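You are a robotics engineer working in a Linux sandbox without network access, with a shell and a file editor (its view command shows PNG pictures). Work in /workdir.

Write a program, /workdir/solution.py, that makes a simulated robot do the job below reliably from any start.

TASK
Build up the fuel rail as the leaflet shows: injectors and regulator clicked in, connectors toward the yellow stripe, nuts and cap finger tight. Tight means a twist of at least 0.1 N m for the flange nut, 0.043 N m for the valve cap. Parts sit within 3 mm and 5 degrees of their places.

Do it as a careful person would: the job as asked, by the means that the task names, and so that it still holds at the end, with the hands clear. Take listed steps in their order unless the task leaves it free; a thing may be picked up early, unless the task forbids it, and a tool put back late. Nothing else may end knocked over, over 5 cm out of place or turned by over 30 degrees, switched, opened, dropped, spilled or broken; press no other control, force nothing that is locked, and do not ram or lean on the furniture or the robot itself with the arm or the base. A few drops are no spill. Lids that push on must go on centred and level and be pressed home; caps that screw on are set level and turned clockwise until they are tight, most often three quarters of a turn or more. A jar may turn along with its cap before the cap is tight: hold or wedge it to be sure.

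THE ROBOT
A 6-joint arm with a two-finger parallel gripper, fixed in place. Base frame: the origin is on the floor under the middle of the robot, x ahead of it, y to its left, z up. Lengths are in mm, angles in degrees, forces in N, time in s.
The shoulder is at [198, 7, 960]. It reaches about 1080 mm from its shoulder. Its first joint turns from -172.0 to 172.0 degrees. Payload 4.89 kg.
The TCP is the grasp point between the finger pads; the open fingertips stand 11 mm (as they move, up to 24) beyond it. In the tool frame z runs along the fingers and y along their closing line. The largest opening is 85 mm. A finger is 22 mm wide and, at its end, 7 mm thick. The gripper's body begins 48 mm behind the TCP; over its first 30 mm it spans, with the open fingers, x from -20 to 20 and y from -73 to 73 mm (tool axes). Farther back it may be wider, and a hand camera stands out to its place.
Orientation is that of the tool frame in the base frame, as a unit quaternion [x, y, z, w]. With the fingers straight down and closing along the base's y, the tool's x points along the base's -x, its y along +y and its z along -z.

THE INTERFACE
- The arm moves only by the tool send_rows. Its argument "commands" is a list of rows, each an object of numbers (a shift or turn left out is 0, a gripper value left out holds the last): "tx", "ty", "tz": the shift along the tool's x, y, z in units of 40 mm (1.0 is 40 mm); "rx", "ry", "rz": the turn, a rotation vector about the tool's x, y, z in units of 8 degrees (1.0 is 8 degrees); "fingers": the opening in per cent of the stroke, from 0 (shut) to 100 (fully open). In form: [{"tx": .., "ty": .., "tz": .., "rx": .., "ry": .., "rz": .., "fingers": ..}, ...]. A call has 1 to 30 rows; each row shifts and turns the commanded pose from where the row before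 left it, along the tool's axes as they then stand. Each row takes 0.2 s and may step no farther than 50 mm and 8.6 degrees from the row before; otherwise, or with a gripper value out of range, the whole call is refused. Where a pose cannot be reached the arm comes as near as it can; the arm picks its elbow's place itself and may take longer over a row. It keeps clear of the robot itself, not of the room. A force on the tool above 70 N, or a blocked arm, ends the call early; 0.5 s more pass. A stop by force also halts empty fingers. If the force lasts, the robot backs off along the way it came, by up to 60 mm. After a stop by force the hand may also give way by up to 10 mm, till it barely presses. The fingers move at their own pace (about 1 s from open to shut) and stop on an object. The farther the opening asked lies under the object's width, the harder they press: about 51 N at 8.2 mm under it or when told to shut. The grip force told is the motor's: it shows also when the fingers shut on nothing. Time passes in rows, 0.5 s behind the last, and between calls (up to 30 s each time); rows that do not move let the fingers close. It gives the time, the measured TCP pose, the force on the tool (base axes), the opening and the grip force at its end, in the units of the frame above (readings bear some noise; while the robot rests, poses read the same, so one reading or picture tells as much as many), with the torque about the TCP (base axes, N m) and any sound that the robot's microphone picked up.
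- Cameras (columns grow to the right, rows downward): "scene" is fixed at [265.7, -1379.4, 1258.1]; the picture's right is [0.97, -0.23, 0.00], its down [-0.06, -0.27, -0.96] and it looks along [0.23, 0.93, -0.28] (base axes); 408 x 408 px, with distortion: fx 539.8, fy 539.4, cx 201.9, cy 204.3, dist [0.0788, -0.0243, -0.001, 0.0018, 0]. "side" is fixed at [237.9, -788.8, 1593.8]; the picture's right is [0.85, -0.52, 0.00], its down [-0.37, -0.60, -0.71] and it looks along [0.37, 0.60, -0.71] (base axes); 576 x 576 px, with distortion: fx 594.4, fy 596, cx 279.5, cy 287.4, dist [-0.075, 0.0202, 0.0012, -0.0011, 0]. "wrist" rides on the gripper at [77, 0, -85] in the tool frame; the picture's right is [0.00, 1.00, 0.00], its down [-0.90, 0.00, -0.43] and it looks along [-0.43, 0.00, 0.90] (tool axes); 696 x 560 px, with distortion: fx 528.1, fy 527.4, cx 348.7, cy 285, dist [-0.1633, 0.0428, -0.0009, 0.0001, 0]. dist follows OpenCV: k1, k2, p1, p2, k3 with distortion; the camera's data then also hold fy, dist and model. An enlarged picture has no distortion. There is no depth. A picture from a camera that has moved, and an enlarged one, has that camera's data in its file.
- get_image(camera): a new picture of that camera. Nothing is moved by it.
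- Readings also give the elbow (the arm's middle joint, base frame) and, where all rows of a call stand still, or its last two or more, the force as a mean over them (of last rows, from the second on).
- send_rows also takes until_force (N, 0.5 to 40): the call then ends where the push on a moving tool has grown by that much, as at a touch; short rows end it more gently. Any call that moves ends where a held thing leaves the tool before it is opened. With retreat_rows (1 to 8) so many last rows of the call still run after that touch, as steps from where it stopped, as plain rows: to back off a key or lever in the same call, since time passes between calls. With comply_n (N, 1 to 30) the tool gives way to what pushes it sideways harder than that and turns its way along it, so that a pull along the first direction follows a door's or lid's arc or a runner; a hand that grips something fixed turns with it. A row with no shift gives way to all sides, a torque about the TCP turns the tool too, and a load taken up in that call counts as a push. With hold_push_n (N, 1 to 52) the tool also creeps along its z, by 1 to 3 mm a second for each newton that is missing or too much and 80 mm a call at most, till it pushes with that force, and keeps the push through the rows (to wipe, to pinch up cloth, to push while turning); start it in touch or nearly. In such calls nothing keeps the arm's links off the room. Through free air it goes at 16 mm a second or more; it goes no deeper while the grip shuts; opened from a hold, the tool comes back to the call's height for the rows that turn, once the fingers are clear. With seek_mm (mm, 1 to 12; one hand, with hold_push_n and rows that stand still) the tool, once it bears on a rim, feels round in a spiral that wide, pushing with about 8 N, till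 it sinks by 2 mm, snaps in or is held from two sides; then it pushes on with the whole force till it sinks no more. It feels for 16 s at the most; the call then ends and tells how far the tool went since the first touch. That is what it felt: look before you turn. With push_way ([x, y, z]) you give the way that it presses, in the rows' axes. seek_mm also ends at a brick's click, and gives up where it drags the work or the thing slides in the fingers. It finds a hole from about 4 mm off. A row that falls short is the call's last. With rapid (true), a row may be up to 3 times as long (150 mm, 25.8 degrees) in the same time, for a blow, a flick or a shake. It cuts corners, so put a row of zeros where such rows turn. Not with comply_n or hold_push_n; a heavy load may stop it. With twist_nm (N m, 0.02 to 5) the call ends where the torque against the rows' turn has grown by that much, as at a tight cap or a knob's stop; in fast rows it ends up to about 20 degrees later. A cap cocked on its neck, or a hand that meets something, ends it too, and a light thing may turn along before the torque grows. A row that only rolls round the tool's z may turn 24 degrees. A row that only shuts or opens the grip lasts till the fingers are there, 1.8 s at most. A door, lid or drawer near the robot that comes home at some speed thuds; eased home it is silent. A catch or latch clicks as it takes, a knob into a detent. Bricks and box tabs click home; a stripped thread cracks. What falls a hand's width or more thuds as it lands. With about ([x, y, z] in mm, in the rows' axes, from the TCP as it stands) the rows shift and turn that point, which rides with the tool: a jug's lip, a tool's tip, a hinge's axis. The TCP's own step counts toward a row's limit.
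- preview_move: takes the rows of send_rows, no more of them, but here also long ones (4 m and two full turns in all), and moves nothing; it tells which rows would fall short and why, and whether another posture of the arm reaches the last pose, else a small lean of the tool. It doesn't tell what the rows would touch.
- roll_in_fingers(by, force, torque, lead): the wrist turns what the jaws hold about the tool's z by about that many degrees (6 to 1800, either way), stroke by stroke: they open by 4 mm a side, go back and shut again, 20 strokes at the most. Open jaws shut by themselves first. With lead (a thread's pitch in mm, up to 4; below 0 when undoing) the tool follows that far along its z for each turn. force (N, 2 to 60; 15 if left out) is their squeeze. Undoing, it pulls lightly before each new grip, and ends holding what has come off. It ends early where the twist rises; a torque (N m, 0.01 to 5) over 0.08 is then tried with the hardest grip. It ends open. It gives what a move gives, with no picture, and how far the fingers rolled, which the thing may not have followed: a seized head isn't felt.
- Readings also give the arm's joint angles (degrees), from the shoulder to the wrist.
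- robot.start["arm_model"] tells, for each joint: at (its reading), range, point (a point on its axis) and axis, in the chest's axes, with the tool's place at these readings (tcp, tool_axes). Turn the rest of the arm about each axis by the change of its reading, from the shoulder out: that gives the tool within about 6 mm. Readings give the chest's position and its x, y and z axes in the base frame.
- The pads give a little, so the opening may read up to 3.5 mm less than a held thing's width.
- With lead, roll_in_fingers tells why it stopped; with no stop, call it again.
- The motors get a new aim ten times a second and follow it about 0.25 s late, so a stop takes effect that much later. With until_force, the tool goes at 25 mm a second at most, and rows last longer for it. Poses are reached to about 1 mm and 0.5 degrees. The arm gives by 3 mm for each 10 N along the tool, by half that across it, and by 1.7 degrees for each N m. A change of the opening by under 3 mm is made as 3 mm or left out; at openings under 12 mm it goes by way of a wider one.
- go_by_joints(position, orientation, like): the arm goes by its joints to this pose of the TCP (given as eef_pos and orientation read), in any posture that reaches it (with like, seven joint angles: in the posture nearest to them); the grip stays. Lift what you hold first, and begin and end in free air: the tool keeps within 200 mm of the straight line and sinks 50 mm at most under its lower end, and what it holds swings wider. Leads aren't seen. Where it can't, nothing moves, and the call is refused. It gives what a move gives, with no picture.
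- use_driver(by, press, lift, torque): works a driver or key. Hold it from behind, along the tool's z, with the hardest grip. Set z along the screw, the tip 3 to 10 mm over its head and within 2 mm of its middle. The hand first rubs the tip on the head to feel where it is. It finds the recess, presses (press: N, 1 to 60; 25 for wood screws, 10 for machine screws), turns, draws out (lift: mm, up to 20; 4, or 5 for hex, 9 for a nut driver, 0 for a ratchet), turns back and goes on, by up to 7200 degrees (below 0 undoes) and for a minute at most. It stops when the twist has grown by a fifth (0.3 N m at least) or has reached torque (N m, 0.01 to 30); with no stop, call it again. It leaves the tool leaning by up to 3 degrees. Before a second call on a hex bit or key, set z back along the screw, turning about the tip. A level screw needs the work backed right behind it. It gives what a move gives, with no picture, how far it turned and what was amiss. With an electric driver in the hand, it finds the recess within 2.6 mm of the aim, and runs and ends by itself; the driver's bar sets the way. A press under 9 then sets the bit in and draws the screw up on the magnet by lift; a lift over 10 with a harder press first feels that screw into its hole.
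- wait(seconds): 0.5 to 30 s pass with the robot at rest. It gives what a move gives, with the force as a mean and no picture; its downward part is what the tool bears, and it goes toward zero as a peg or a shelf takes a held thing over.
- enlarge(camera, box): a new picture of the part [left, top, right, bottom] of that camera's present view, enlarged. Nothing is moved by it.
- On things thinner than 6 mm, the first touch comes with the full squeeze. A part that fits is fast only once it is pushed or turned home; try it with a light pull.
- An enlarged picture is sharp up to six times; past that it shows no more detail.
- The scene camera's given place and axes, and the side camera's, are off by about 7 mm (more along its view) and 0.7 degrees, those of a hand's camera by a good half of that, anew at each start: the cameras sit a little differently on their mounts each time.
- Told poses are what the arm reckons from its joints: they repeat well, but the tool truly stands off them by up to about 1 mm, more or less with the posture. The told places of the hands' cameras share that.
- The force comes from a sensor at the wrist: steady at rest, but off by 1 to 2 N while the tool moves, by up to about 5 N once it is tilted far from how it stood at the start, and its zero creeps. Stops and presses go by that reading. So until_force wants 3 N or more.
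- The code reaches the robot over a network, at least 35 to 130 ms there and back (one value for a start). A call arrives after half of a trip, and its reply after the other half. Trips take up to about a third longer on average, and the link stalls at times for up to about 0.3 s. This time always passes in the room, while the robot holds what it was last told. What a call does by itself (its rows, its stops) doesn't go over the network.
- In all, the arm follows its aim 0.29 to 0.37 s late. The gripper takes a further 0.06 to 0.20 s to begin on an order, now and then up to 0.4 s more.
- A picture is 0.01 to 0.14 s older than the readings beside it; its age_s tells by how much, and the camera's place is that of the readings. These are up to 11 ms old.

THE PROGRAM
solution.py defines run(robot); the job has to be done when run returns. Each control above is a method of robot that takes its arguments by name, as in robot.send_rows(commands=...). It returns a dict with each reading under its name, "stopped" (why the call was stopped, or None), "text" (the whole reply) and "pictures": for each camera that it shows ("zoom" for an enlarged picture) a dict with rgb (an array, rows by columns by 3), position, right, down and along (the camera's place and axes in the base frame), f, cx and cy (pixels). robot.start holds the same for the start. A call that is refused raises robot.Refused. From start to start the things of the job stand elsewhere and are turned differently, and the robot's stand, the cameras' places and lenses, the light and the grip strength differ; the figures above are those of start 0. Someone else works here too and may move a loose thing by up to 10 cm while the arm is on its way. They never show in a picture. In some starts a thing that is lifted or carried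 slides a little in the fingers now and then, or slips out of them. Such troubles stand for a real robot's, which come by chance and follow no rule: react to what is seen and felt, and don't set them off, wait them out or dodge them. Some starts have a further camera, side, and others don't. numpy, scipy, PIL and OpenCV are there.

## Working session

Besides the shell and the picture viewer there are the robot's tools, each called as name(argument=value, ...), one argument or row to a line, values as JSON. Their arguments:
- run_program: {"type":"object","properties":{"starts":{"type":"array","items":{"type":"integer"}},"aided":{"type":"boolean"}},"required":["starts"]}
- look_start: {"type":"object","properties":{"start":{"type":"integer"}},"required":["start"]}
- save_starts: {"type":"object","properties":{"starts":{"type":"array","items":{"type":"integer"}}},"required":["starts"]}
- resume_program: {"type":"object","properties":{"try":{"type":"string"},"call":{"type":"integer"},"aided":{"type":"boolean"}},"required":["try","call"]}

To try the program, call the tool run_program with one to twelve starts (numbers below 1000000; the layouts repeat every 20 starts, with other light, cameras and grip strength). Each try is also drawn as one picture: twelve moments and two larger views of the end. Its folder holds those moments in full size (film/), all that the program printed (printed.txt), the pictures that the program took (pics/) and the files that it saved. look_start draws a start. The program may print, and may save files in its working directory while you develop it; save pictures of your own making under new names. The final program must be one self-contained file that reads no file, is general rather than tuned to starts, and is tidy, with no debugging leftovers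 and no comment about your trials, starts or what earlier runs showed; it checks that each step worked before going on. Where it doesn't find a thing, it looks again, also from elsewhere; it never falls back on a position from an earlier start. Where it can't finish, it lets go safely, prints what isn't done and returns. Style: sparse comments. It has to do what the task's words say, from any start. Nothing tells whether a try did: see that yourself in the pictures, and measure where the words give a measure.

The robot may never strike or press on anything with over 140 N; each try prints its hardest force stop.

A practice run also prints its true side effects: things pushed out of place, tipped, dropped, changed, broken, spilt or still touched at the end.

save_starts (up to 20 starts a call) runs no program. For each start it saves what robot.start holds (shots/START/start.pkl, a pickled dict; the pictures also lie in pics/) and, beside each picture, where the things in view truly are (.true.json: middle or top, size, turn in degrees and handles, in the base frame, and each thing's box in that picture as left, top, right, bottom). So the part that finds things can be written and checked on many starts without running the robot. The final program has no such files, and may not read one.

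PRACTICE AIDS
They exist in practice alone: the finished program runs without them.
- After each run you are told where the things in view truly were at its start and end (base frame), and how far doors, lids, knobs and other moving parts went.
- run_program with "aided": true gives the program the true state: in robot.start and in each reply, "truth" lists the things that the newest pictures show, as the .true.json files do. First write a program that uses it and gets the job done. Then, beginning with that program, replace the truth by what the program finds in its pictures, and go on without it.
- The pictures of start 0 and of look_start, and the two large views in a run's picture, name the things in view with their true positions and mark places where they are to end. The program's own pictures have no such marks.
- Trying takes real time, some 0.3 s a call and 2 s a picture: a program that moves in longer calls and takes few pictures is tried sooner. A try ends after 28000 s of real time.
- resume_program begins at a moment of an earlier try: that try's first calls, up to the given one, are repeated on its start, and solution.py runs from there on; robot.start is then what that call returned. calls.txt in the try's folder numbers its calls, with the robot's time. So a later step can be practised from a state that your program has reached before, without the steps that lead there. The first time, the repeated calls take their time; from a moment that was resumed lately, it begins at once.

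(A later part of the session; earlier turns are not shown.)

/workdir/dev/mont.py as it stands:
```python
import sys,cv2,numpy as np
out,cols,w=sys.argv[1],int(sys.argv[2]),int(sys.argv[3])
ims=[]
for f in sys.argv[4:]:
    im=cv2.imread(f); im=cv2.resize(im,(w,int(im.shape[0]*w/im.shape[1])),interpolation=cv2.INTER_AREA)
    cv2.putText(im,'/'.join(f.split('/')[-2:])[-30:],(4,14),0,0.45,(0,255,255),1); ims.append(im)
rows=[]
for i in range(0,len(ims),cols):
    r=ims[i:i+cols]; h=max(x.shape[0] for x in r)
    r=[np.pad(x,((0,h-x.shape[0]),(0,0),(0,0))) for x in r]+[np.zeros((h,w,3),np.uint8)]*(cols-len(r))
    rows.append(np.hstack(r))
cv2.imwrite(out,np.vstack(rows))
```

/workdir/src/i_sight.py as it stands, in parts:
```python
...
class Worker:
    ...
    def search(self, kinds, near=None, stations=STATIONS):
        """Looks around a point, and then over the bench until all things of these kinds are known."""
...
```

run_program(
  starts=[60,63,72,73,74,75,76,77,78,79,80,81],
)

```text
start 60: the program ran to its end; ended at 1466 s after 567 calls; force stops 1, the hardest at 70 N; side effects: none; picture: runs/032_start60/film.png
truly, at the start (base frame, mm): fuel rail middle [582.0, 102.0, 763.0], turned -11.0 degrees; green injector middle [664.0, 11.0, 753.0], turned 86.0 degrees; green injector middle [506.0, -239.0, 749.0], turned -16.0 degrees; green injector middle [812.0, 228.0, 749.0], turned 16.0 degrees; green injector middle [499.0, -116.0, 749.0], turned -40.0 degrees; flange nut middle [729.0, -248.0, 745.0], turned 107.0 degrees; flange nut middle [752.0, -479.0, 745.0], turned 52.0 degrees; pressure regulator middle [610.0, -404.0, 759.0], turned 149.0 degrees; valve cap middle [792.0, -400.0, 748.0], turned -31.0 degrees
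truly, at the end (base frame, mm): fuel rail middle [622.0, -160.0, 859.0], turned -90.0 degrees; green injector middle [603.0, -205.0, 812.0], turned -90.0 degrees; green injector middle [603.0, -135.0, 812.0], turned -92.0 degrees; green injector middle [603.0, -275.0, 812.0], turned -90.0 degrees; green injector middle [603.0, -65.0, 812.0], turned -87.0 degrees; flange nut middle [638.0, -240.0, 875.0], turned 74.0 degrees; flange nut middle [638.0, -100.0, 875.0], turned 44.0 degrees; pressure regulator middle [609.0, -295.0, 897.0], turned -124.0 degrees; valve cap middle [609.0, -45.0, 882.0], turned -8.0 degrees; silicone can middle [1020.0, 350.0, 847.0], turned -111.0 degrees
Setback: the injector is not in the fingers.
Setback: the injector is not in the fingers.
Setback: the valve cap is not in its seat.
Setback: the valve cap is not in the fingers.
Setback: the valve cap is not in the fingers.
Setback: the valve cap is not in the fingers.
Setback: no loose valve cap is to be seen.
Setback: no loose valve cap is to be seen.
Setback: the valve cap is not in the fingers.
Setback: no loose valve cap is to be seen.
Setback: no loose valve cap is to be seen.
Stopped: no loose valve cap is to be seen.
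Not fitted: 1 x valve cap
robot time 1466.1 calls 567

start 63: the program ran to its end; ended at 1110 s after 355 calls; force stops 0; side effects: none; picture: runs/032_start63/film.png
truly, at the start (base frame, mm): fuel rail middle [558.0, -255.0, 763.0], turned -37.0 degrees; green injector middle [590.0, -68.0, 749.0], turned -36.0 degrees; green injector middle [563.0, -422.0, 749.0], turned 77.0 degrees; green injector middle [706.0, -116.0, 750.0], turned 58.0 degrees; green injector middle [504.0, -525.0, 749.0], turned 149.0 degrees; flange nut middle [43.0, -713.0, 745.0], turned -18.0 degrees; flange nut middle [142.0, -654.0, 745.0], turned 34.0 degrees; pressure regulator middle [368.0, -346.0, 759.0], turned 138.0 degrees; valve cap middle [317.0, -398.0, 748.0], turned 30.0 degrees
truly, at the end (base frame, mm): fuel rail middle [433.0, -447.0, 859.0], turned -135.0 degrees; green injector middle [487.0, -367.0, 812.0], turned -134.0 degrees; green injector middle [437.0, -416.0, 812.0], turned -134.0 degrees; green injector middle [338.0, -515.0, 812.0], turned -136.0 degrees; green injector middle [388.0, -465.0, 812.0], turned -135.0 degrees; flange nut middle [486.0, -416.0, 875.0], turned -3.0 degrees; flange nut middle [387.0, -515.0, 875.0], turned 27.0 degrees; pressure regulator middle [328.0, -533.0, 897.0], turned 31.0 degrees; valve cap middle [505.0, -356.0, 882.0], turned 57.0 degrees; leaflet middle [588.0, -683.0, 873.0], turned -137.0 degrees
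Setback: the injector is not in the fingers.
The fuel rail is built up.
robot time 1109.9 calls 355

start 72: the program ran to its end; ended at 1186 s after 409 calls; force stops 0; side effects: none; picture: runs/032_start72/film.png
truly, at the start (base frame, mm): fuel rail middle [757.0, 81.0, 763.0], turned -1.0 degrees; green injector middle [978.0, 161.0, 749.0], turned -127.0 degrees; green injector middle [727.0, 278.0, 749.0], turned 66.0 degrees; green injector middle [937.0, 254.0, 749.0], turned 31.0 degrees; green injector middle [882.0, 1.0, 749.0], turned 83.0 degrees; flange nut middle [855.0, -151.0, 745.0], turned -154.0 degrees; flange nut middle [731.0, -409.0, 745.0], turned 36.0 degrees; pressure regulator middle [756.0, -472.0, 758.0], turned -30.0 degrees; valve cap middle [699.0, -567.0, 748.0], turned -89.0 degrees
truly, at the end (base frame, mm): fuel rail middle [772.0, -160.0, 859.0], turned -90.0 degrees; green injector middle [753.0, -65.0, 812.0], turned -92.0 degrees; green injector middle [753.0, -205.0, 812.0], turned -90.0 degrees; green injector middle [753.0, -275.0, 812.0], turned -90.0 degrees; green injector middle [753.0, -135.0, 812.0], turned -88.0 degrees; flange nut middle [788.0, -240.0, 875.0], turned -165.0 degrees; flange nut middle [788.0, -100.0, 875.0], turned 44.0 degrees; pressure regulator middle [759.0, -295.0, 897.0], turned -107.0 degrees; valve cap middle [759.0, -45.0, 882.0], turned -42.0 degrees; leaflet middle [1066.0, -174.0, 873.0], turned -99.0 degrees
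The fuel rail is built up.
robot time 1185.9 calls 409

start 73: the program ran to its end; ended at 1188 s after 416 calls; force stops 0; side effects: none; picture: runs/032_start73/film.png
truly, at the start (base frame, mm): fuel rail middle [643.0, 28.0, 763.0], turned 1.0 degrees; green injector middle [609.0, -82.0, 757.0], turned -12.0 degrees; green injector middle [508.0, -60.0, 749.0], turned 178.0 degrees; green injector middle [770.0, -80.0, 749.0], turned -142.0 degrees; green injector middle [876.0, 107.0, 749.0], turned -165.0 degrees; flange nut middle [804.0, -483.0, 745.0], turned -101.0 degrees; flange nut middle [605.0, -526.0, 745.0], turned -161.0 degrees; pressure regulator middle [768.0, -282.0, 758.0], turned -107.0 degrees; valve cap middle [846.0, -519.0, 748.0], turned 88.0 degrees
truly, at the end (base frame, mm): fuel rail middle [672.0, -210.0, 859.0], turned -90.0 degrees; green injector middle [653.0, -325.0, 812.0], turned -90.0 degrees; green injector middle [653.0, -255.0, 812.0], turned -90.0 degrees; green injector middle [653.0, -185.0, 812.0], turned -90.0 degrees; green injector middle [653.0, -115.0, 812.0], turned -91.0 degrees; flange nut middle [688.0, -150.0, 875.0], turned -14.0 degrees; flange nut middle [688.0, -290.0, 875.0], turned 178.0 degrees; pressure regulator middle [659.0, -345.0, 897.0], turned -120.0 degrees; valve cap middle [659.0, -95.0, 882.0], turned -180.0 degrees; leaflet middle [987.0, -210.0, 873.0], turned -100.0 degrees
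Setback: the injector is not in the fingers.
Setback: the flange nut is not where the fingers sought it.
The fuel rail is built up.
robot time 1188.1 calls 416

start 74: the program ran to its end; ended at 1199 s after 394 calls; force stops 0; side effects: none; picture: runs/032_start74/film.png
truly, at the start (base frame, mm): fuel rail middle [608.0, -471.0, 763.0], turned -127.0 degrees; green injector middle [604.0, -274.0, 749.0], turned -86.0 degrees; green injector middle [508.0, -178.0, 749.0], turned 73.0 degrees; green injector middle [336.0, -688.0, 749.0], turned 122.0 degrees; green injector middle [418.0, -485.0, 757.0], turned 15.0 degrees; flange nut middle [74.0, -594.0, 745.0], turned 178.0 degrees; flange nut middle [42.0, -757.0, 745.0], turned 34.0 degrees; pressure regulator middle [6.0, -804.0, 758.0], turned -171.0 degrees; valve cap middle [143.0, -589.0, 748.0], turned -21.0 degrees
truly, at the end (base frame, mm): fuel rail middle [291.0, -588.0, 859.0], turned -135.0 degrees; green injector middle [345.0, -508.0, 812.0], turned -135.0 degrees; green injector middle [246.0, -607.0, 812.0], turned -135.0 degrees; green injector middle [296.0, -557.0, 812.0], turned -135.0 degrees; green injector middle [197.0, -656.0, 812.0], turned -135.0 degrees; flange nut middle [246.0, -656.0, 875.0], turned 178.0 degrees; flange nut middle [345.0, -557.0, 875.0], turned 59.0 degrees; pressure regulator middle [187.0, -675.0, 897.0], turned -174.0 degrees; valve cap middle [364.0, -498.0, 882.0], turned 18.0 degrees; leaflet middle [479.0, -838.0, 873.0], turned -137.0 degrees
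Setback: the injector is not in the fingers.
The fuel rail is built up.
robot time 1198.6 calls 394

start 75: the program ran to its end; ended at 1208 s after 413 calls; force stops 0; side effects: none; picture: runs/032_start75/film.png
truly, at the start (base frame, mm): fuel rail middle [695.0, 136.0, 763.0], turned 152.0 degrees; green injector middle [693.0, 322.0, 749.0], turned -41.0 degrees; green injector middle [659.0, 265.0, 749.0], turned -99.0 degrees; green injector middle [475.0, 350.0, 749.0], turned -131.0 degrees; green injector middle [592.0, 519.0, 749.0], turned 136.0 degrees; flange nut middle [718.0, -89.0, 745.0], turned -130.0 degrees; flange nut middle [533.0, -444.0, 745.0], turned 69.0 degrees; pressure regulator middle [483.0, -383.0, 759.0], turned -39.0 degrees; valve cap middle [614.0, -414.0, 748.0], turned -19.0 degrees
truly, at the end (base frame, mm): fuel rail middle [622.0, -10.0, 859.0], turned -90.0 degrees; green injector middle [603.0, -55.0, 812.0], turned -90.0 degrees; green injector middle [603.0, 85.0, 812.0], turned -91.0 degrees; green injector middle [603.0, 15.0, 812.0], turned -90.0 degrees; green injector middle [603.0, -125.0, 812.0], turned -90.0 degrees; flange nut middle [638.0, -90.0, 875.0], turned -137.0 degrees; flange nut middle [638.0, 50.0, 875.0], turned 105.0 degrees; pressure regulator middle [609.0, -145.0, 897.0], turned -42.0 degrees; valve cap middle [609.0, 105.0, 882.0], turned 43.0 degrees; leaflet middle [978.0, 51.0, 873.0], turned -88.0 degrees
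Setback: the regulator is not in the fingers.
Setback: the regulator is not in the fingers.
The fuel rail is built up.
robot time 1207.7 calls 413

start 76: the program ran to its end; ended at 1039 s after 347 calls; force stops 0; side effects: none; picture: runs/032_start76/film.png
truly, at the start (base frame, mm): fuel rail middle [773.0, 377.0, 763.0], turned 10.0 degrees; green injector middle [602.0, 577.0, 749.0], turned 40.0 degrees; green injector middle [824.0, 239.0, 749.0], turned -146.0 degrees; green injector middle [646.0, 278.0, 757.0], turned 134.0 degrees; green injector middle [683.0, 196.0, 781.0], turned 75.0 degrees; flange nut middle [695.0, -227.0, 745.0], turned -34.0 degrees; flange nut middle [582.0, 75.0, 745.0], turned 150.0 degrees; pressure regulator middle [632.0, -55.0, 758.0], turned -12.0 degrees; valve cap middle [876.0, -212.0, 748.0], turned 60.0 degrees
truly, at the end (base frame, mm): fuel rail middle [722.0, 140.0, 859.0], turned -90.0 degrees; green injector middle [703.0, 235.0, 812.0], turned -90.0 degrees; green injector middle [703.0, 165.0, 812.0], turned -90.0 degrees; green injector middle [703.0, 25.0, 812.0], turned -89.0 degrees; green injector middle [703.0, 95.0, 812.0], turned -89.0 degrees; flange nut middle [738.0, 200.0, 875.0], turned -15.0 degrees; flange nut middle [738.0, 60.0, 875.0], turned 134.0 degrees; pressure regulator middle [709.0, 5.0, 897.0], turned -120.0 degrees; valve cap middle [709.0, 255.0, 882.0], turned 102.0 degrees
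Setback: the flange nut is not in the fingers.
The fuel rail is built up.
robot time 1039.4 calls 347

start 77: the program ran to its end; ended at 1169 s after 410 calls; force stops 0; side effects: none; picture: runs/032_start77/film.png
truly, at the start (base frame, mm): fuel rail middle [897.0, 33.0, 763.0], turned -178.0 degrees; green injector middle [834.0, -87.0, 752.0], turned -2.0 degrees; green injector middle [686.0, -148.0, 754.0], turned 154.0 degrees; green injector middle [880.0, 112.0, 749.0], turned -22.0 degrees; green injector middle [917.0, -182.0, 749.0], turned 43.0 degrees; flange nut middle [933.0, -354.0, 745.0], turned 12.0 degrees; flange nut middle [674.0, -601.0, 745.0], turned -152.0 degrees; pressure regulator middle [660.0, -302.0, 758.0], turned 41.0 degrees; valve cap middle [870.0, -489.0, 748.0], turned 88.0 degrees
truly, at the end (base frame, mm): fuel rail middle [772.0, -210.0, 859.0], turned -90.0 degrees; green injector middle [753.0, -256.0, 812.0], turned -88.0 degrees; green injector middle [753.0, -186.0, 812.0], turned -88.0 degrees; green injector middle [753.0, -115.0, 812.0], turned -89.0 degrees; green injector middle [753.0, -325.0, 812.0], turned -90.0 degrees; flange nut middle [788.0, -150.0, 875.0], turned 72.0 degrees; flange nut middle [788.0, -290.0, 875.0], turned -135.0 degrees; pressure regulator middle [759.0, -345.0, 897.0], turned 168.0 degrees; valve cap middle [759.0, -95.0, 882.0], turned -133.0 degrees; leaflet middle [1086.0, -238.0, 873.0], turned -83.0 degrees
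Setback: the valve cap is not where it was.
The fuel rail is built up.
robot time 1168.9 calls 410

start 78: the program ran to its end; ended at 1120 s after 365 calls; force stops 0; side effects: none; picture: runs/032_start78/film.png
truly, at the start (base frame, mm): fuel rail middle [660.0, 118.0, 763.0], turned 0.0 degrees; green injector middle [867.0, 139.0, 749.0], turned 143.0 degrees; green injector middle [517.0, 209.0, 749.0], turned 54.0 degrees; green injector middle [696.0, 313.0, 749.0], turned -124.0 degrees; green injector middle [672.0, 47.0, 757.0], turned -138.0 degrees; flange nut middle [543.0, -230.0, 745.0], turned 82.0 degrees; flange nut middle [650.0, -463.0, 745.0], turned 16.0 degrees; pressure regulator middle [668.0, -552.0, 758.0], turned 167.0 degrees; valve cap middle [521.0, -281.0, 748.0], turned -107.0 degrees
truly, at the end (base frame, mm): fuel rail middle [672.0, -110.0, 859.0], turned -90.0 degrees; green injector middle [653.0, -85.0, 812.0], turned -92.0 degrees; green injector middle [653.0, -155.0, 812.0], turned -89.0 degrees; green injector middle [653.0, -15.0, 812.0], turned -92.0 degrees; green injector middle [653.0, -225.0, 812.0], turned -91.0 degrees; flange nut middle [688.0, -190.0, 875.0], turned 73.0 degrees; flange nut middle [688.0, -50.0, 875.0], turned 47.0 degrees; pressure regulator middle [660.0, -245.0, 897.0], turned -150.0 degrees; valve cap middle [659.0, 5.0, 882.0], turned -85.0 degrees
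The fuel rail is built up.
robot time 1120.0 calls 365

start 79: the program ran to its end; ended at 1222 s after 389 calls; force stops 0; side effects: none; picture: runs/032_start79/film.png
truly, at the start (base frame, mm): fuel rail middle [840.0, -6.0, 763.0], turned 95.0 degrees; green injector middle [750.0, 216.0, 749.0], turned 25.0 degrees; green injector middle [725.0, 376.0, 750.0], turned 130.0 degrees; green injector middle [707.0, 110.0, 753.0], turned 92.0 degrees; green injector middle [634.0, -17.0, 752.0], turned 165.0 degrees; flange nut middle [613.0, -424.0, 745.0], turned -91.0 degrees; flange nut middle [851.0, -257.0, 745.0], turned -23.0 degrees; pressure regulator middle [772.0, -264.0, 758.0], turned 105.0 degrees; valve cap middle [599.0, -173.0, 748.0], turned -136.0 degrees
truly, at the end (base frame, mm): fuel rail middle [722.0, -60.0, 859.0], turned -90.0 degrees; green injector middle [703.0, 35.0, 812.0], turned -90.0 degrees; green injector middle [703.0, -105.0, 812.0], turned -89.0 degrees; green injector middle [703.0, -175.0, 812.0], turned -91.0 degrees; green injector middle [703.0, -35.0, 812.0], turned -90.0 degrees; flange nut middle [738.0, 0.0, 875.0], turned -78.0 degrees; flange nut middle [738.0, -140.0, 875.0], turned -46.0 degrees; pressure regulator middle [709.0, -195.0, 897.0], turned 8.0 degrees; valve cap middle [709.0, 55.0, 882.0], turned -105.0 degrees; leaflet middle [1043.0, -85.0, 873.0], turned -82.0 degrees
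Setback: the regulator is not where the fingers sought it.
The fuel rail is built up.
robot time 1221.9 calls 389

start 80: the program ran to its end; ended at 1203 s after 381 calls; force stops 0; side effects: none; picture: runs/032_start80/film.png
truly, at the start (base frame, mm): fuel rail middle [582.0, 102.0, 763.0], turned -11.0 degrees; green injector middle [664.0, 11.0, 753.0], turned 86.0 degrees; green injector middle [506.0, -239.0, 749.0], turned -16.0 degrees; green injector middle [812.0, 228.0, 749.0], turned 16.0 degrees; green injector middle [499.0, -116.0, 749.0], turned -40.0 degrees; flange nut middle [729.0, -248.0, 745.0], turned 107.0 degrees; flange nut middle [752.0, -479.0, 745.0], turned 52.0 degrees; pressure regulator middle [610.0, -404.0, 759.0], turned 149.0 degrees; valve cap middle [792.0, -400.0, 748.0], turned -31.0 degrees
truly, at the end (base frame, mm): fuel rail middle [622.0, -160.0, 859.0], turned -90.0 degrees; green injector middle [603.0, -205.0, 812.0], turned -90.0 degrees; green injector middle [603.0, -135.0, 812.0], turned -90.0 degrees; green injector middle [603.0, -275.0, 812.0], turned -89.0 degrees; green injector middle [603.0, -65.0, 812.0], turned -89.0 degrees; flange nut middle [638.0, -240.0, 875.0], turned 72.0 degrees; flange nut middle [638.0, -100.0, 875.0], turned 47.0 degrees; pressure regulator middle [609.0, -295.0, 897.0], turned -120.0 degrees; valve cap middle [609.0, -45.0, 882.0], turned -17.0 degrees; leaflet middle [941.0, -82.0, 873.0], turned -83.0 degrees
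Setback: the injector sits badly in the fingers.
The fuel rail is built up.
robot time 1202.6 calls 381

start 81: the program ran to its end; ended at 1215 s after 399 calls; force stops 0; side effects: none; picture: runs/032_start81/film.png
truly, at the start (base frame, mm): fuel rail middle [728.0, 297.0, 763.0], turned 95.0 degrees; green injector middle [505.0, 216.0, 749.0], turned -135.0 degrees; green injector middle [742.0, 63.0, 749.0], turned -79.0 degrees; green injector middle [554.0, 420.0, 749.0], turned 81.0 degrees; green injector middle [464.0, 23.0, 749.0], turned 119.0 degrees; flange nut middle [518.0, -69.0, 745.0], turned 114.0 degrees; flange nut middle [438.0, -104.0, 745.0], turned 69.0 degrees; pressure regulator middle [765.0, -246.0, 758.0], turned 79.0 degrees; valve cap middle [726.0, -385.0, 748.0], turned 62.0 degrees
truly, at the end (base frame, mm): fuel rail middle [622.0, -10.0, 859.0], turned -90.0 degrees; green injector middle [603.0, -55.0, 812.0], turned -89.0 degrees; green injector middle [603.0, -125.0, 812.0], turned -91.0 degrees; green injector middle [603.0, 85.0, 812.0], turned -90.0 degrees; green injector middle [603.0, 14.0, 812.0], turned -88.0 degrees; flange nut middle [638.0, -90.0, 875.0], turned 105.0 degrees; flange nut middle [638.0, 50.0, 875.0], turned 75.0 degrees; pressure regulator middle [609.0, -145.0, 897.0], turned -121.0 degrees; valve cap middle [609.0, 105.0, 882.0], turned 110.0 degrees; leaflet middle [936.0, 111.0, 873.0], turned -100.0 degrees
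Setback: the injector is not in the fingers.
Setback: the rail is not where the fingers sought it.
The fuel rail is built up.
robot time 1214.8 calls 399
```

```bash
cd /workdir && grep -n "is not in its seat" -B24 -A60 runs/032_start60/log.txt | cut -c1-210; ls runs/032_start60
```

```text
510-  hold 401 q 0.57 shift [-0.09 -0.18  0.42] foot [-0.13 -0.18  0.42] turn [ 0.02 -0.32  0.  ]
511-  host 402 rail q 0.13 [0. 0. 0. 0. 0. 0.] z 834.49
512-403 1105.1 rows commands=2 -> [611.7, -45.1, 917.8] F [0.1, -0.1, 0.7] gap 16.1 43.5  | 
513-404 1106.4 rows commands=3 -> [611.6, -45.3, 910.9] F [0.2, -0.1, 0.7] gap 16.1 43.5  | 
514-  above [-0.27 -0.38 10.43] lean 0.4
515-405 1107.5 rows commands=2 until_force=5 -> [611.5, -45.2, 908.6] F [-0.3, -0.2, 1.1] gap 16.1 44.2 STOP | stopped in row 1: touch
516-406 1109.8 rows commands=8 hold_push_n=6 -> [611.6, -45.1, 908.6] F [0.4, -0.8, 5.5] gap 16.1 43.4  | 
517-407 1114.8 rows commands=8 hold_push_n=6 seek_mm=3 -> [609.0, -44.6, 903.8] F [-0.2, 0.1, 2.1] gap 16.1 44.0 STOP | the tool went since the first touch: [-2.7, 0.3, -4.7] stopped in row 8: it sank and bears
518-408 1116.4 wait seconds=1.0 -> [609.0, -44.6, 903.8] F [-0.4, 0.6, 0.8] gap 16.1 43.9  | 
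519-  left [-2.87  0.32  3.33]
520-409 1144.6 roll_in_fingers by=360 force=20 torque=0.08 lead=0.8 -> [608.9, -45.0, 903.2] F [-0.8, -0.6, 0.2] gap 24.8 0.0  | fingers rolled: 360.0 strokes: 4
521-410 1145.7 rows commands=2 -> [612.2, -44.8, 902.4] F [-0.3, -0.1, 0.8] gap 24.8 0.0  | 
522-411 1173.8 roll_in_fingers by=360 force=20 torque=0.08 lead=0.8 -> [609.0, -45.1, 901.5] F [-0.8, 0.0, 0.8] gap 24.8 0.1  | fingers rolled: 360.0 strokes: 4
523-412 1174.9 rows commands=2 -> [612.0, -45.0, 901.5] F [-0.7, 0.2, 0.5] gap 24.8 0.0  | 
524-413 1211.2 roll_in_fingers by=360 force=20 torque=0.08 lead=0.8 -> [609.1, -45.0, 901.0] F [-0.9, -0.6, 1.0] gap 24.8 0.0 STOP | fingers rolled: 311.0 strokes: 5 stopped: the twist at the wrist rose to the 
525-414 1212.2 rows commands=2 -> [612.2, -45.0, 901.1] F [-0.7, -0.6, 0.1] gap 24.8 0.0  | 
526-415 1224.3 roll_in_fingers by=360 force=20 torque=0.08 lead=0.8 -> [609.8, -46.2, 901.3] F [0.2, -0.4, 1.0] gap 24.8 0.1 STOP | fingers rolled: 1.0 strokes: 2 stopped: the twist at the wrist rose to the tor
527-416 1225.4 rows commands=2 -> [612.1, -45.4, 901.4] F [0.3, -0.7, 1.0] gap 24.8 0.0  | 
528-417 1226.5 rows commands=[29.7] -> [612.0, -45.4, 901.4] F [0.3, -0.4, 0.6] gap 30.1 0.0  | 
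529-418 1228.1 rows commands=5 -> [611.7, -45.4, 971.3] F [-0.2, -0.2, 0.4] gap 30.1 0.0  | 
530-420 1230.3 rows commands=6 -> [614.7, -78.0, 938.5] F [1.3, 0.5, 0.8] gap 30.1 0.1  | 
531-422 1233.4 rows commands=11 -> [613.2, -46.2, 946.8] F [-0.8, -0.8, 0.0] gap 30.1 0.1  | 
532-424 1235.7 rows commands=7 -> [607.9, -60.4, 945.2] F [0.2, -0.5, -0.1] gap 30.1 0.0  | 
533-  verify 424 valve cap q 0.22 None
534:#! Trouble the valve cap is not in its seat
535-## checkpoint 424
536-  plan valve cap w 15.7 at [ 0.   -0.   28.46] leans 0 0 open 29.7 29.7 rail [-125.     0.    38.3] 0.1s
537-  plan valve cap w 15.7 at [ 0.   -0.   28.46] leans 0 0 open 29.7 29.7 rail [-125.     0.    38.3] 0.1s
538-425 1237.2 rows commands=3 -> [612.6, -44.8, 971.9] F [-0.1, -0.3, 0.3] gap 30.1 0.0  | 
539-  locate 426 valve cap q 0.88 moved [-3.73  0.06  0.77] [-0.01 -0.    0.  ] foot 873.6 tilt 0.0 0.2s
540-  plan valve cap w 15.7 at [ 0.   -0.   28.46] leans 0 0 open 29.7 29.7 rail [-125.     0.    38.3] 0.1s
541-427 1238.6 rows commands=2 -> [608.2, -45.1, 952.4] F [-0.7, 0.2, 1.5] gap 30.1 0.1  | 
542-428 1241.5 rows commands=4 until_force=8 -> [608.4, -45.3, 901.9] F [-0.3, -0.7, 1.3] gap 30.1 0.2  | 
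543-429 1242.9 rows commands=[0.0] -> [608.4, -45.0, 902.0] F [-0.3, 0.9, 1.0] gap 16.1 43.8  | 
544-430 1244.0 rows commands=3 -> [608.6, -45.3, 943.0] F [-1.0, 0.1, 0.9] gap 0.0 35.3 STOP | stopped in row 3: the held thing left the tool; the commanded pose is now the measured one
545-431 1245.6 wait seconds=1.0 -> [608.7, -45.3, 942.9] F [-1.0, 0.1, 0.1] gap 0.0 35.3  | 
546-#! Trouble the valve cap is not in the fingers
547-## checkpoint 431
548-432 1247.1 rows commands=4 -> [658.2, -46.6, 1047.5] F [-0.2, -0.6, 0.9] gap 0.0 35.2  | 
549-  scan 433 new [] gone [] 0.1s
550-434 1248.7 rows commands=4 -> [553.2, -21.4, 1028.2] F [1.0, -1.7, 1.3] gap 0.0 35.3  | 
551-  scan 436 new [('valve cap', np.float64(0.84))] gone [] 2.2s
552-  plan valve cap w 15.7 at [-0.    0.   30.46] leans 0 0 open 29.7 29.7 rail [-125.     0.    38.3] 0.1s
553-  plan valve cap w 15.7 at [-0.    0.   30.46] leans 0 0 open 29.7 29.7 rail [-125.     0.    38.3] 0.1s
554-437 1252.8 rows commands=[29.7] -> [553.5, -21.0, 1028.1] F [0.7, -1.4, 1.4] gap 30.1 0.0  | 
555-438 1254.3 rows commands=4 -> [609.0, -45.2, 971.8] F [0.3, -0.6, 0.7] gap 30.1 0.0  | 
556-  locate 439 valve cap q 0.85 moved [ 0.01 -0.53  1.16] [0. 0. 0.] foot 873.2 tilt 0.0 0.2s
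557-  plan valve cap w 15.7 at [-0.    0.   28.46] leans 0 0 open 29.7 29.7 rail [-125.     0.    38.3] 0.1s
558-440 1255.9 rows commands=3 -> [608.4, -46.0, 951.3] F [-0.2, -0.7, 1.1] gap 30.1 0.0  | 
559-441 1258.8 rows commands=4 until_force=8 -> [608.9, -45.5, 901.1] F [-0.7, -0.2, 1.5] gap 30.1 0.1  | 
560-442 1260.2 rows commands=[0.0] -> [608.8, -45.0, 901.2] F [-0.5, 1.5, 1.2] gap 16.1 43.8  | 
561-443 1261.3 rows commands=3 -> [608.6, -46.1, 941.9] F [-0.2, -0.5, 1.4] gap 0.0 35.7 STOP | stopped in row 3: the held thing left the tool; the commanded pose is now the measured one
562-444 1262.9 wait seconds=1.0 -> [608.6, -46.0, 941.9] F [-0.3, -0.2, 1.0] gap 0.0 35.3  | 
563-#! Trouble the valve cap is not in the fingers
564-## checkpoint 444
565-445 1264.4 rows commands=4 -> [658.0, -47.0, 1047.9] F [-0.7, -0.5, 1.0] gap 0.0 35.1  | 
566-  scan 446 new [] gone [] 0.0s
567-447 1268.0 rows commands=14 -> [473.4, 13.7, 1027.6] F [1.0, -0.6, 1.4] gap 0.0 36.0  | 
568-  scan 448 new [] gone [] 0.1s
569-449 1271.7 rows commands=14 -> [797.5, -63.3, 1126.8] F [-0.8, -0.3, 0.5] gap 0.0 35.9  | 
570-  scan 451 new [('valve cap', np.float64(0.8))] gone [] 0.8s
571-  plan valve cap w 15.7 at [ 0.   -0.   30.46] leans 0 0 open 29.7 29.7 rail [-125.     0.    38.3] 0.1s
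572-  plan valve cap w 15.7 at [ 0.   -0.   30.46] leans 0 0 open 29.7 29.7 rail [-125.     0.    38.3] 0.1s
573-452 1274.4 rows commands=[29.7] -> [797.3, -63.4, 1126.9] F [-0.8, -0.3, 0.6] gap 30.1 0.0  | 
574-453 1276.9 rows commands=9 -> [606.9, -45.5, 973.2] F [-0.5, 0.1, 0.1] gap 30.1 0.0  | 
575-  locate 454 valve cap q 0.84 moved [1.58 0.57 1.31] [ 0.  0. -0.] foot 873.9 tilt 0.0 0.1s
576-  plan valve cap w 15.7 at [ 0.   -0.   28.46] leans 0 0 open 29.7 29.7 rail [-125.     0.    38.3] 0.1s
577-455 1278.4 rows commands=3 -> [608.8, -44.8, 953.0] F [-0.4, -0.2, 0.8] gap 30.1 0.1  | 
578-456 1281.3 rows commands=4 until_force=8 -> [608.9, -45.0, 902.8] F [-0.3, -0.3, 0.6] gap 30.1 0.1  | 
579-457 1282.7 rows commands=[0.0] -> [608.8, -44.8, 902.9] F [-0.6, 0.3, 0.8] gap 16.1 44.0  | 
580-458 1283.8 rows commands=3 -> [607.8, -44.9, 907.9] F [4.5, -0.3, -1.2] gap 16.1 43.7 STOP | stops so far: 1, the hardest at 70 N stopped in row 3: the force on the tool passed its limit at 70 N (the readin
581-459 1285.4 wait seconds=1.0 -> [607.8, -44.9, 907.9] F [5.0, -0.5, -0.7] gap 16.1 43.7  | stops so far: 1, the hardest at 70 N
582-460 1286.9 rows commands=4 -> [608.5, -45.1, 908.1] F [-6.7, -4.1, -32.7] gap 16.1 43.4  | stops so far: 1, the hardest at 70 N
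583-461 1287.8 rows commands=2 -> [616.0, -44.4, 939.5] F [-0.7, -0.6, 1.2] gap 0.0 35.0 STOP | stops so far: 1, the hardest at 70 N stopped in row 2: the held thing left the tool; the commanded pose is now the
584-462 1289.4 wait seconds=1.0 -> [616.1, -44.5, 939.1] F [-0.3, -0.8, 0.2] gap 0.0 35.6  | stops so far: 1, the hardest at 70 N
585-#! Trouble the valve cap is not in the fingers
586-## checkpoint 462
587-463 1290.9 rows commands=4 -> [664.7, -45.6, 1048.0] F [0.0, -1.2, 1.1] gap 0.0 35.2  | stops so far: 1, the hardest at 70 N
588-  scan 464 new [] gone [] 0.1s
589-465 1294.4 rows commands=13 -> [582.8, 76.5, 1005.0] F [-0.5, -0.2, -0.1] gap 0.0 35.3  | stops so far: 1, the hardest at 70 N
590-  scan 466 new [] gone [] 0.1s
591-467 1298.1 rows commands=14 -> [751.7, -21.3, 1030.5] F [0.1, -1.6, 2.4] gap 0.0 35.5  | stops so far: 1, the hardest at 70 N
592-  scan 468 new [] gone [] 0.1s
593-469 1300.1 rows commands=6 -> [715.3, 22.9, 1121.0] F [1.4, -1.1, 1.3] gap 0.0 35.3  | stops so far: 1, the hardest at 70 N
594-  scan 471 new [] gone [] 0.1s
calls.txt
film
film.png
log.txt
o_027_loc.jpg
o_033_hold.jpg
o_034_host.jpg
o_042_loc.jpg
o_048_hold.jpg
o_049_host.jpg
o_059_ver.jpg
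o_061_loc.jpg
o_068_hold.jpg
o_069_host.jpg
o_077_loc.jpg
o_083_hold.jpg
o_084_host.jpg
o_094_ver.jpg
o_104_loc.jpg
o_107_loc.jpg
o_110_loc.jpg
o_127_loc.jpg
o_134_hold.jpg
o_135_host.jpg
o_143_loc.jpg
o_149_hold.jpg
o_150_host.jpg
o_161_ver.jpg
o_171_loc.jpg
o_174_loc.jpg
o_180_hold.jpg
o_188_loc.jpg
o_195_hold.jpg
o_197_hold.jpg
o_198_host.jpg
o_206_loc.jpg
o_218_loc.jpg
o_224_hold.jpg
o_225_host.jpg
o_233_loc.jpg
o_239_hold.jpg
o_241_hold.jpg
o_242_host.jpg
o_253_ver.jpg
o_264_loc.jpg
o_270_hold.jpg
o_271_host.jpg
o_282_ver.jpg
o_285_loc.jpg
o_291_hold.jpg
o_292_host.jpg
o_315_ver.jpg
o_317_loc.jpg
o_323_hold.jpg
o_324_host.jpg
o_347_ver.jpg
o_351_loc.jpg
o_357_hold.jpg
o_358_host.jpg
o_366_loc.jpg
o_372_hold.jpg
o_373_host.jpg
o_384_ver.jpg
o_395_loc.jpg
o_401_hold.jpg
o_402_host.jpg
o_424_ver.jpg
o_426_loc.jpg
o_439_loc.jpg
o_454_loc.jpg
o_517_loc.jpg
pics
printed.txt
shots.pkl
solution.py
state_102.pkl
state_118.pkl
state_141.pkl
state_169.pkl
state_186.pkl
state_204.pkl
state_212.pkl
state_231.pkl
state_24.pkl
state_261.pkl
state_282.pkl
state_315.pkl
state_347.pkl
state_364.pkl
state_392.pkl
state_40.pkl
state_424.pkl
state_431.pkl
state_444.pkl
state_462.pkl
state_485.pkl
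state_506.pkl
state_522.pkl
state_543.pkl
state_59.pkl
state_75.pkl
```

```bash
cd /workdir && grep -n "host \|verify\|hold \|left \[\|above" runs/032_start60/log.txt | tail -32 | cut -c1-170; echo; grep -h " rail q" runs/0{24,28,29,31,32}*/log.txt | grep host | awk '{print $5}' | sort -n | head -12 | tr '\n' ' '; echo; grep -H " rail q" runs/0{21,22,24,28,29,31,32}*/log.txt | grep host | python3 -c "
import sys,re
for l in sys.stdin:
    v=[float(x) for x in re.search(r'\[(.*?)\]',l).group(1).split()]
    q=float(re.search(r'q ([0-9.]+)',l).group(1))
    if max(abs(v[0]),abs(v[1]))>1.2 or abs(v[5])>0.5 or q<0.4: print(l.strip())
"
```

```text
318:  above [-0.14 -0.04 15.48] lean 4.4
321:  left [-0.04 -0.34  1.18]
328:  verify 253 injector q 0.76 [-0.1  -0.01  1.13 -0.42 -0.07 -0.06]
349:  hold 270 q 0.58 shift [-0.44  0.15  0.56] foot [-0.59  0.24  0.55] turn [-0.   -0.08 -0.51]
350:  host 271 manifold q 0.83 [-0.01  0.69 -0.59  0.    0.   -0.02] z 739.09
353:  above [ 0.22 -0.05 17.94] lean 0.0
356:  left [-0.28 -0.15  0.74]
363:  verify 282 rail q 0.38 [-0.19 -0.44  0.02  0.09  0.21  0.26]
376:  hold 291 q 0.78 shift [-0.25 -0.9   0.08] foot [-0.3  -0.9   0.08] turn [-0.03 -0.55 -0.06]
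377:  host 292 manifold q 0.60 [ 0.36 -0.36 -0.06 -0.    0.    0.05] z 739.03
380:  above [ 0.16 -1.24 11.95] lean 0.6
383:  left [0.16 0.16 7.85]
402:  verify 315 flange nut q 0.91 [ -0.12  -0.08   0.49  -0.3    0.23 -16.22]
414:  hold 323 q 0.78 shift [-0.28  0.01 -0.08] foot [-0.34  0.01 -0.08] turn [ 0.07 -0.73 -0.08]
415:  host 324 manifold q 0.71 [-0.04 -0.13  0.32 -0.    0.   -0.1 ] z 739.35
418:  above [-0.18 -0.2  12.8 ] lean 0.7
421:  left [ 0.12 -0.1   7.8 ]
440:  verify 347 flange nut q 0.88 [  0.71  -0.07   0.32  -0.24  -0.13 -15.94]
454:  hold 357 q 0.60 shift [ 0.12 -0.19 -1.28] foot [ 0.04 -0.17 -1.41] turn [-0.03 -0.33 -0.05]
455:  host 358 regulator block q 0.93 [ 0.17 -0.78  0.66 -0.   -0.    0.13] z 739.22
458:  above [ 0.08  0.6  13.97] lean 60.2
461:  left [-0.32 -0.3   0.97]
475:  hold 372 q 0.62 shift [-0.06  0.53  0.72] foot [-0.2   0.45  0.72] turn [ 0.18 -0.32  0.  ]
476:  host 373 rail q 0.51 [ 0.41  0.71  0.1   0.   -0.   -0.8 ] z 834.49
479:  above [-0.19 -0.29 11.61] lean 0.6
482:  left [-0.09  0.11  1.01]
489:  verify 384 regulator q 0.59 [ 0.25  0.21  1.82 -0.19  0.1  -0.  ]
510:  hold 401 q 0.57 shift [-0.09 -0.18  0.42] foot [-0.13 -0.18  0.42] turn [ 0.02 -0.32  0.  ]
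511:  host 402 rail q 0.13 [0. 0. 0. 0. 0. 0.] z 834.49
514:  above [-0.27 -0.38 10.43] lean 0.4
519:  left [-2.87  0.32  3.33]
533:  verify 424 valve cap q 0.22 None

0.13 0.23 0.45 0.46 0.48 0.49 0.49 0.50 0.50 0.51 0.51 0.51 
runs/021_start10/log.txt:  host 317 rail q 0.55 [ 0.21 -1.26 -0.01 -0.    0.   -0.17] z 834.27
runs/021_start11/log.txt:  host 315 rail q 0.62 [ 0.83 -1.77  0.36  0.   -0.    0.15] z 835.48
runs/021_start14/log.txt:  host 334 rail q 0.64 [ 0.06 -0.08  0.4  -0.    0.   -0.73] z 834.77
runs/021_start15/log.txt:  host 367 rail q 0.67 [ 0.52 -1.58  0.52 -0.   -0.    0.11] z 834.43
runs/021_start3/log.txt:  host 316 rail q 0.50 [-0.29 -1.39  0.16  0.    0.   -0.08] z 834.38
runs/022_start12/log.txt:  host 380 rail q 0.60 [ 0.71 -1.21  0.24 -0.   -0.    0.19] z 833.99
runs/022_start19/log.txt:  host 345 rail q 0.62 [ 0.72 -1.35  0.   -0.    0.   -0.13] z 834.61
runs/022_start22/log.txt:  host 368 rail q 0.62 [-0.1  -0.17  0.21 -0.    0.   -0.57] z 835.88
runs/022_start24/log.txt:  host 339 rail q 0.64 [-0.56 -1.41 -0.02  0.    0.   -0.04] z 834.16
runs/024_start21/log.txt:  host 327 rail q 0.64 [ 0.85 -1.59  0.38 -0.   -0.    0.25] z 834.77
runs/024_start21/log.txt:  host 349 rail q 0.62 [-0.14  0.43  0.2  -0.    0.   -0.66] z 834.97
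runs/024_start23/log.txt:  host 389 rail q 0.53 [-0.13 -1.36  0.33  0.    0.   -0.05] z 835.25
runs/024_start28/log.txt:  host 387 rail q 0.55 [-0.09 -1.35  0.22  0.    0.   -0.07] z 834.31
runs/024_start30/log.txt:  host 339 rail q 0.61 [ 0.34 -1.35  0.17 -0.    0.   -0.05] z 834.41
runs/024_start31/log.txt:  host 312 rail q 0.64 [ 1.29 -0.98  0.4  -0.   -0.    0.14] z 835.04
runs/024_start31/log.txt:  host 333 rail q 0.64 [-0.37 -0.1   0.43 -0.    0.   -0.57] z 835.47
runs/024_start32/log.txt:  host 406 rail q 0.23 [0. 0. 0. 0. 0. 0.] z 834.96
runs/024_start34/log.txt:  host 333 rail q 0.68 [ 1.67 -0.6   0.3  -0.   -0.    0.17] z 834.58
runs/024_start34/log.txt:  host 352 rail q 0.61 [-0.42  0.24  0.14 -0.    0.   -0.58] z 834.72
runs/024_start35/log.txt:  host 363 rail q 0.58 [ 0.81 -1.32  0.38  0.   -0.   -0.  ] z 834.46
runs/024_start37/log.txt:  host 365 rail q 0.57 [ 0.62 -1.38  0.07 -0.    0.   -0.06] z 834.43
runs/024_start38/log.txt:  host 306 rail q 0.65 [ 0.29 -1.57  0.37  0.   -0.    0.03] z 834.64
runs/028_start40/log.txt:  host 344 rail q 0.67 [ 0.21 -1.21  0.39 -0.   -0.    0.2 ] z 835.48
runs/028_start45/log.txt:  host 331 rail q 0.53 [-0.32 -0.64  0.2  -0.    0.    0.57] z 835.06
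runs/028_start49/log.txt:  host 322 rail q 0.56 [-0.21 -1.55 -0.13 -0.    0.    0.09] z 834.13
runs/028_start49/log.txt:  host 344 rail q 0.66 [-0.33  0.48  0.28 -0.    0.   -0.58] z 834.41
runs/028_start54/log.txt:  host 332 rail q 0.70 [ 0.81 -1.26  0.59 -0.   -0.    0.17] z 835.23
runs/028_start54/log.txt:  host 361 rail q 0.71 [-0.04  0.16  0.35 -0.    0.   -0.52] z 835.58
runs/029_start46/log.txt:  host 332 rail q 0.51 [ 0.7  -1.48  0.28 -0.   -0.    0.35] z 834.62
runs/029_start46/log.txt:  host 353 rail q 0.64 [-0.14  0.3   0.37 -0.    0.   -0.71] z 834.99
runs/029_start51/log.txt:  host 298 rail q 0.55 [ 1.31 -1.41  0.48  0.   -0.    0.04] z 834.83
runs/029_start52/log.txt:  host 390 rail q 0.66 [ 0.47 -1.5   0.38 -0.   -0.    0.22] z 834.71
runs/029_start55/log.txt:  host 348 rail q 0.69 [ 0.5  -1.6   0.61  0.   -0.    0.2 ] z 835.19
runs/029_start55/log.txt:  host 369 rail q 0.57 [-0.55  1.42 -0.24 -0.    0.   -0.14] z 834.94
runs/029_start57/log.txt:  host 365 rail q 0.57 [ 0.18 -1.35  0.16 -0.    0.   -0.01] z 835.21
runs/031_start64/log.txt:  host 340 rail q 0.50 [-0.22 -1.54  0.07  0.    0.    0.09] z 834.46
runs/031_start66/log.txt:  host 355 rail q 0.62 [-0.22  0.16  0.38 -0.    0.   -0.61] z 835.81
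runs/031_start68/log.txt:  host 325 rail q 0.48 [-0.02 -1.56  0.26 -0.    0.   -0.08] z 834.59
runs/031_start70/log.txt:  host 486 rail q 0.52 [ 1.33 -0.98  0.45 -0.   -0.    0.31] z 834.28
runs/031_start71/log.txt:  host 309 rail q 0.64 [ 0.92 -1.5   0.39  0.   -0.   -0.02] z 834.77
runs/032_start60/log.txt:  host 373 rail q 0.51 [ 0.41  0.71  0.1   0.   -0.   -0.8 ] z 834.49
runs/032_start60/log.txt:  host 402 rail q 0.13 [0. 0. 0. 0. 0. 0.] z 834.49
runs/032_start72/log.txt:  host 369 rail q 0.58 [ 0.69 -1.45  0.43 -0.   -0.    0.17] z 834.09
runs/032_start78/log.txt:  host 318 rail q 0.69 [ 0.5  -1.28  0.3   0.   -0.    0.34] z 834.79
runs/032_start80/log.txt:  host 334 rail q 0.62 [ 0.72 -1.24  0.38 -0.   -0.    0.22] z 834.98
runs/032_start81/log.txt:  host 355 rail q 0.68 [ 1.46 -0.91  0.55 -0.   -0.    0.18] z 833.87
runs/032_start81/log.txt:  host 382 rail q 0.62 [-0.4   0.37  0.41 -0.    0.   -0.59] z 834.27
```

```bash
cd /workdir && python dev/mont.py /tmp/a.png 3 640 runs/032_start60/o_{282_ver,372_hold,373_host,384_ver,401_hold,402_host}.jpg
```

```text
(no output)
```

View /tmp/a.png

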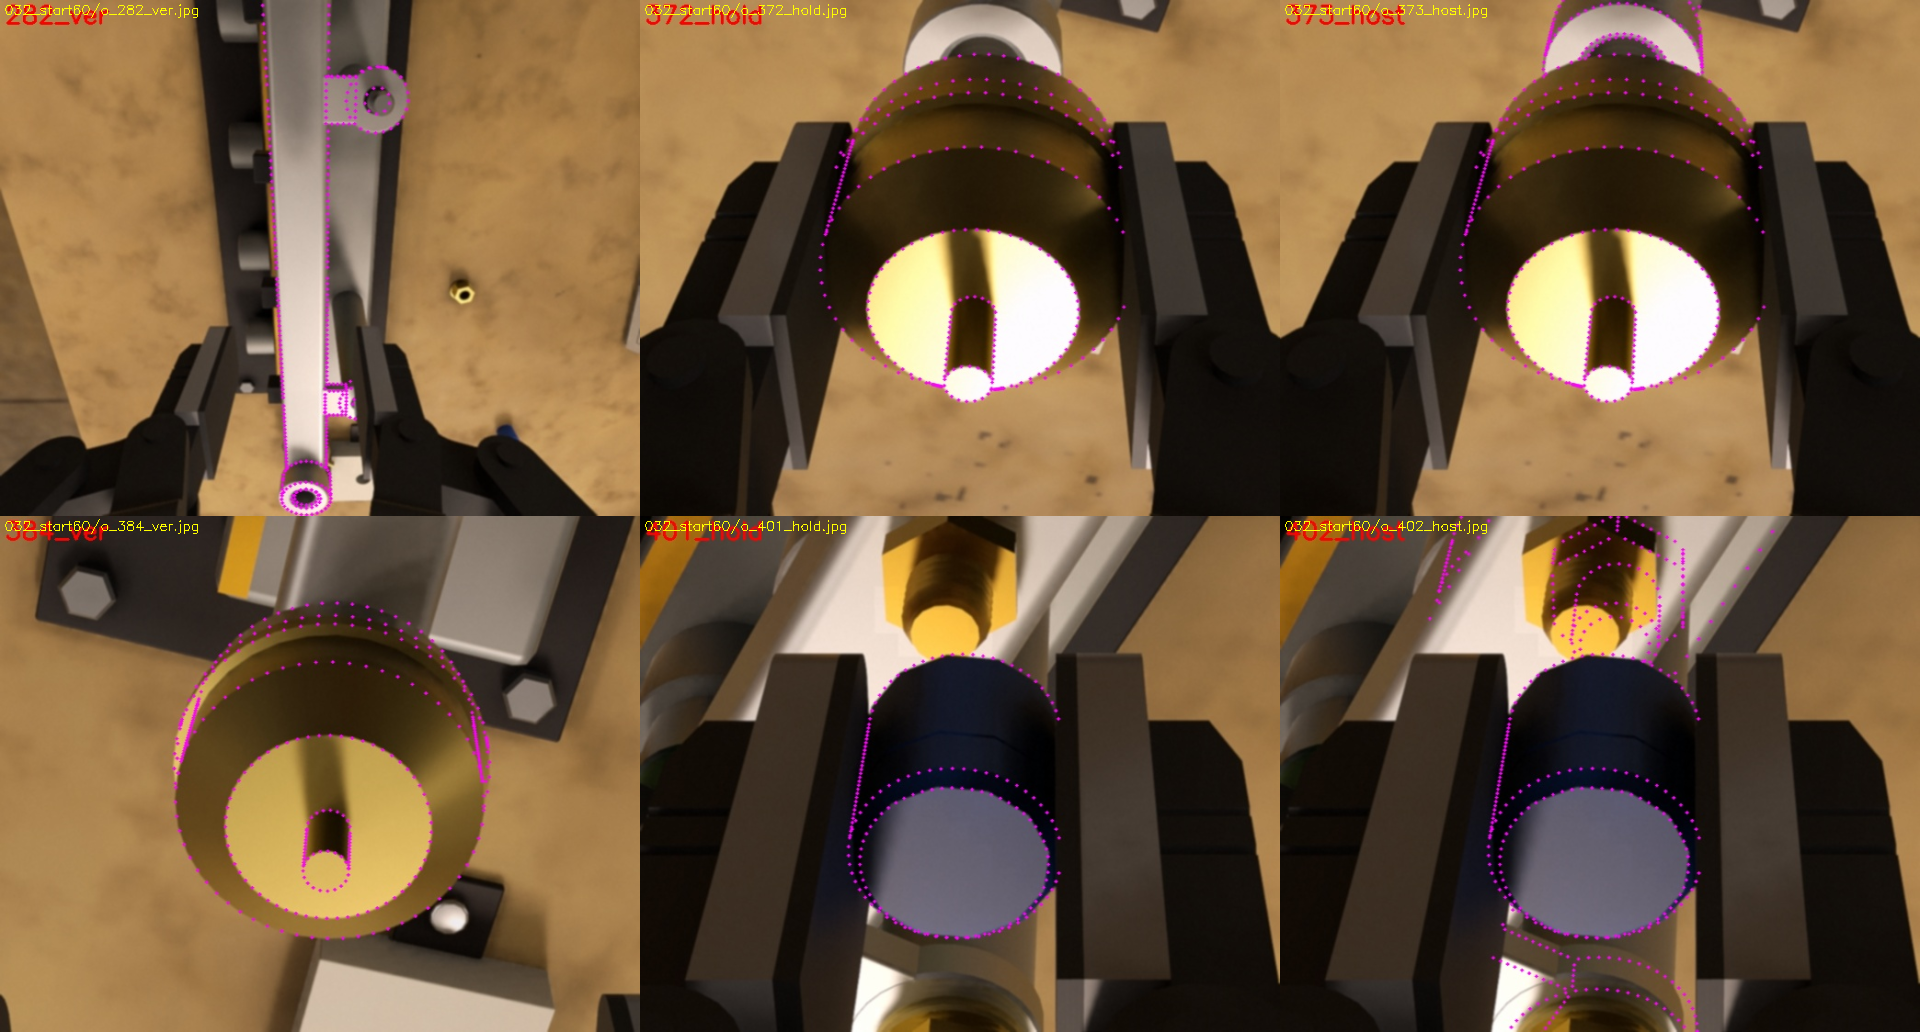

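```bash
cd /workdir && python3 - <<'EOF'
import glob,re,numpy as np
T={'1.25':[], '0.8':[]}; F=[]
for f in sorted(glob.glob('runs/0[23][0-9]_*/log.txt')):
    if int(f[5:8])<21: continue
    tot=0; lead=None
    for l in open(f):
        m=re.search(r'roll_in_fingers by=(\S+).*lead=(\S+).*fingers rolled: (\S+)',l)
        if m: tot+=float(m.group(3)); lead=m.group(2)
        elif lead and ('verify' in l or 'Trouble' in l): T.setdefault(lead,[]).append((tot,f[5:-8])); tot=0; lead=None
        m=re.search(r'commands=\[0.0\] -> .* F \[(\S+), (\S+), (\S+)\] gap (\S+)',l)
        if m and float(m.group(4))>5: F.append(float(m.group(3)))
for k,v in T.items():
    v.sort(); print(k,len(v),v[:6],v[-4:])
print(len(F),np.percentile(F,[0,1,50,90,99,100]))
EOF
cat dev/hook.py | sed -n 1,200p | grep -n "def \|verify\|screw\|measure_host" ; cat dev/x_all.py
```

```text
1.25 170 [(2120.0, '029_start42'), (2157.0, '021_start13'), (2160.0, '021_start11'), (2160.0, '023_start13'), (2160.0, '023_start13'), (2160.0, '024_start28')] [(2201.0, '022_start19'), (2221.0, '028_start54'), (2222.0, '025_start0'), (2223.0, '025_start2')]
0.8 80 [(1025.0, '028_start43'), (1025.0, '032_start63'), (1026.0, '024_start23'), (1026.0, '028_start39'), (1027.0, '022_start19'), (1027.0, '028_start47')] [(1091.0, '025_start10'), (1094.0, '031_start65'), (1100.0, '025_start5'), (1101.0, '021_start10')]
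1710 [-3.5 -1.4  0.5  1.8  4.3  7.6]
5:def say(*a):
8:    def __init__(self, robot, n=0):
11:    def __getattr__(self, name):
13:        def call(**k):
27:def dump(job):
35:def checkpoint(job):
37:def restore(S, robot=None):
49:def begin(robot):
53:def tell(job):
57:def picture(view, items, name):
67:def wrapped(cls, name):
68:    def deco(g):
73:def _(f, self, *a):
76:def refine(*a):
79:def _(f, self, thing):
85:@wrapped(Job, 'verify')
86:def _(f, self, thing):
90:        say('  verify', self.robot.n, thing.kind.name, 'q %.2f' % LAST['q'], r and difference(thing.pose, turned_like(thing.kind, r.pose, thing.pose)))
93:def _(f, self, *a):
97:def report_hold(self, old, m):
100:@wrapped(Job, 'measure_host')
101:def _(f, self, host, *a):
106:def _(f, self, thing, *a, **k):
111:def _(f, self, seat):
114:def _(f, self, seat):
117:def _(f, self):
121:def _(f, self):
124:def _(f, self, kind):
_run, _Job = run, Job
def run(robot):
    global Job
    job = begin(robot); Job = lambda r: job
    try: _run(job.robot)
    except Exception: print(traceback.format_exc()); say(traceback.format_exc())
    finally: Job = _Job
    print('robot time', job.robot.last['time_s'], 'calls', job.robot.n)
```

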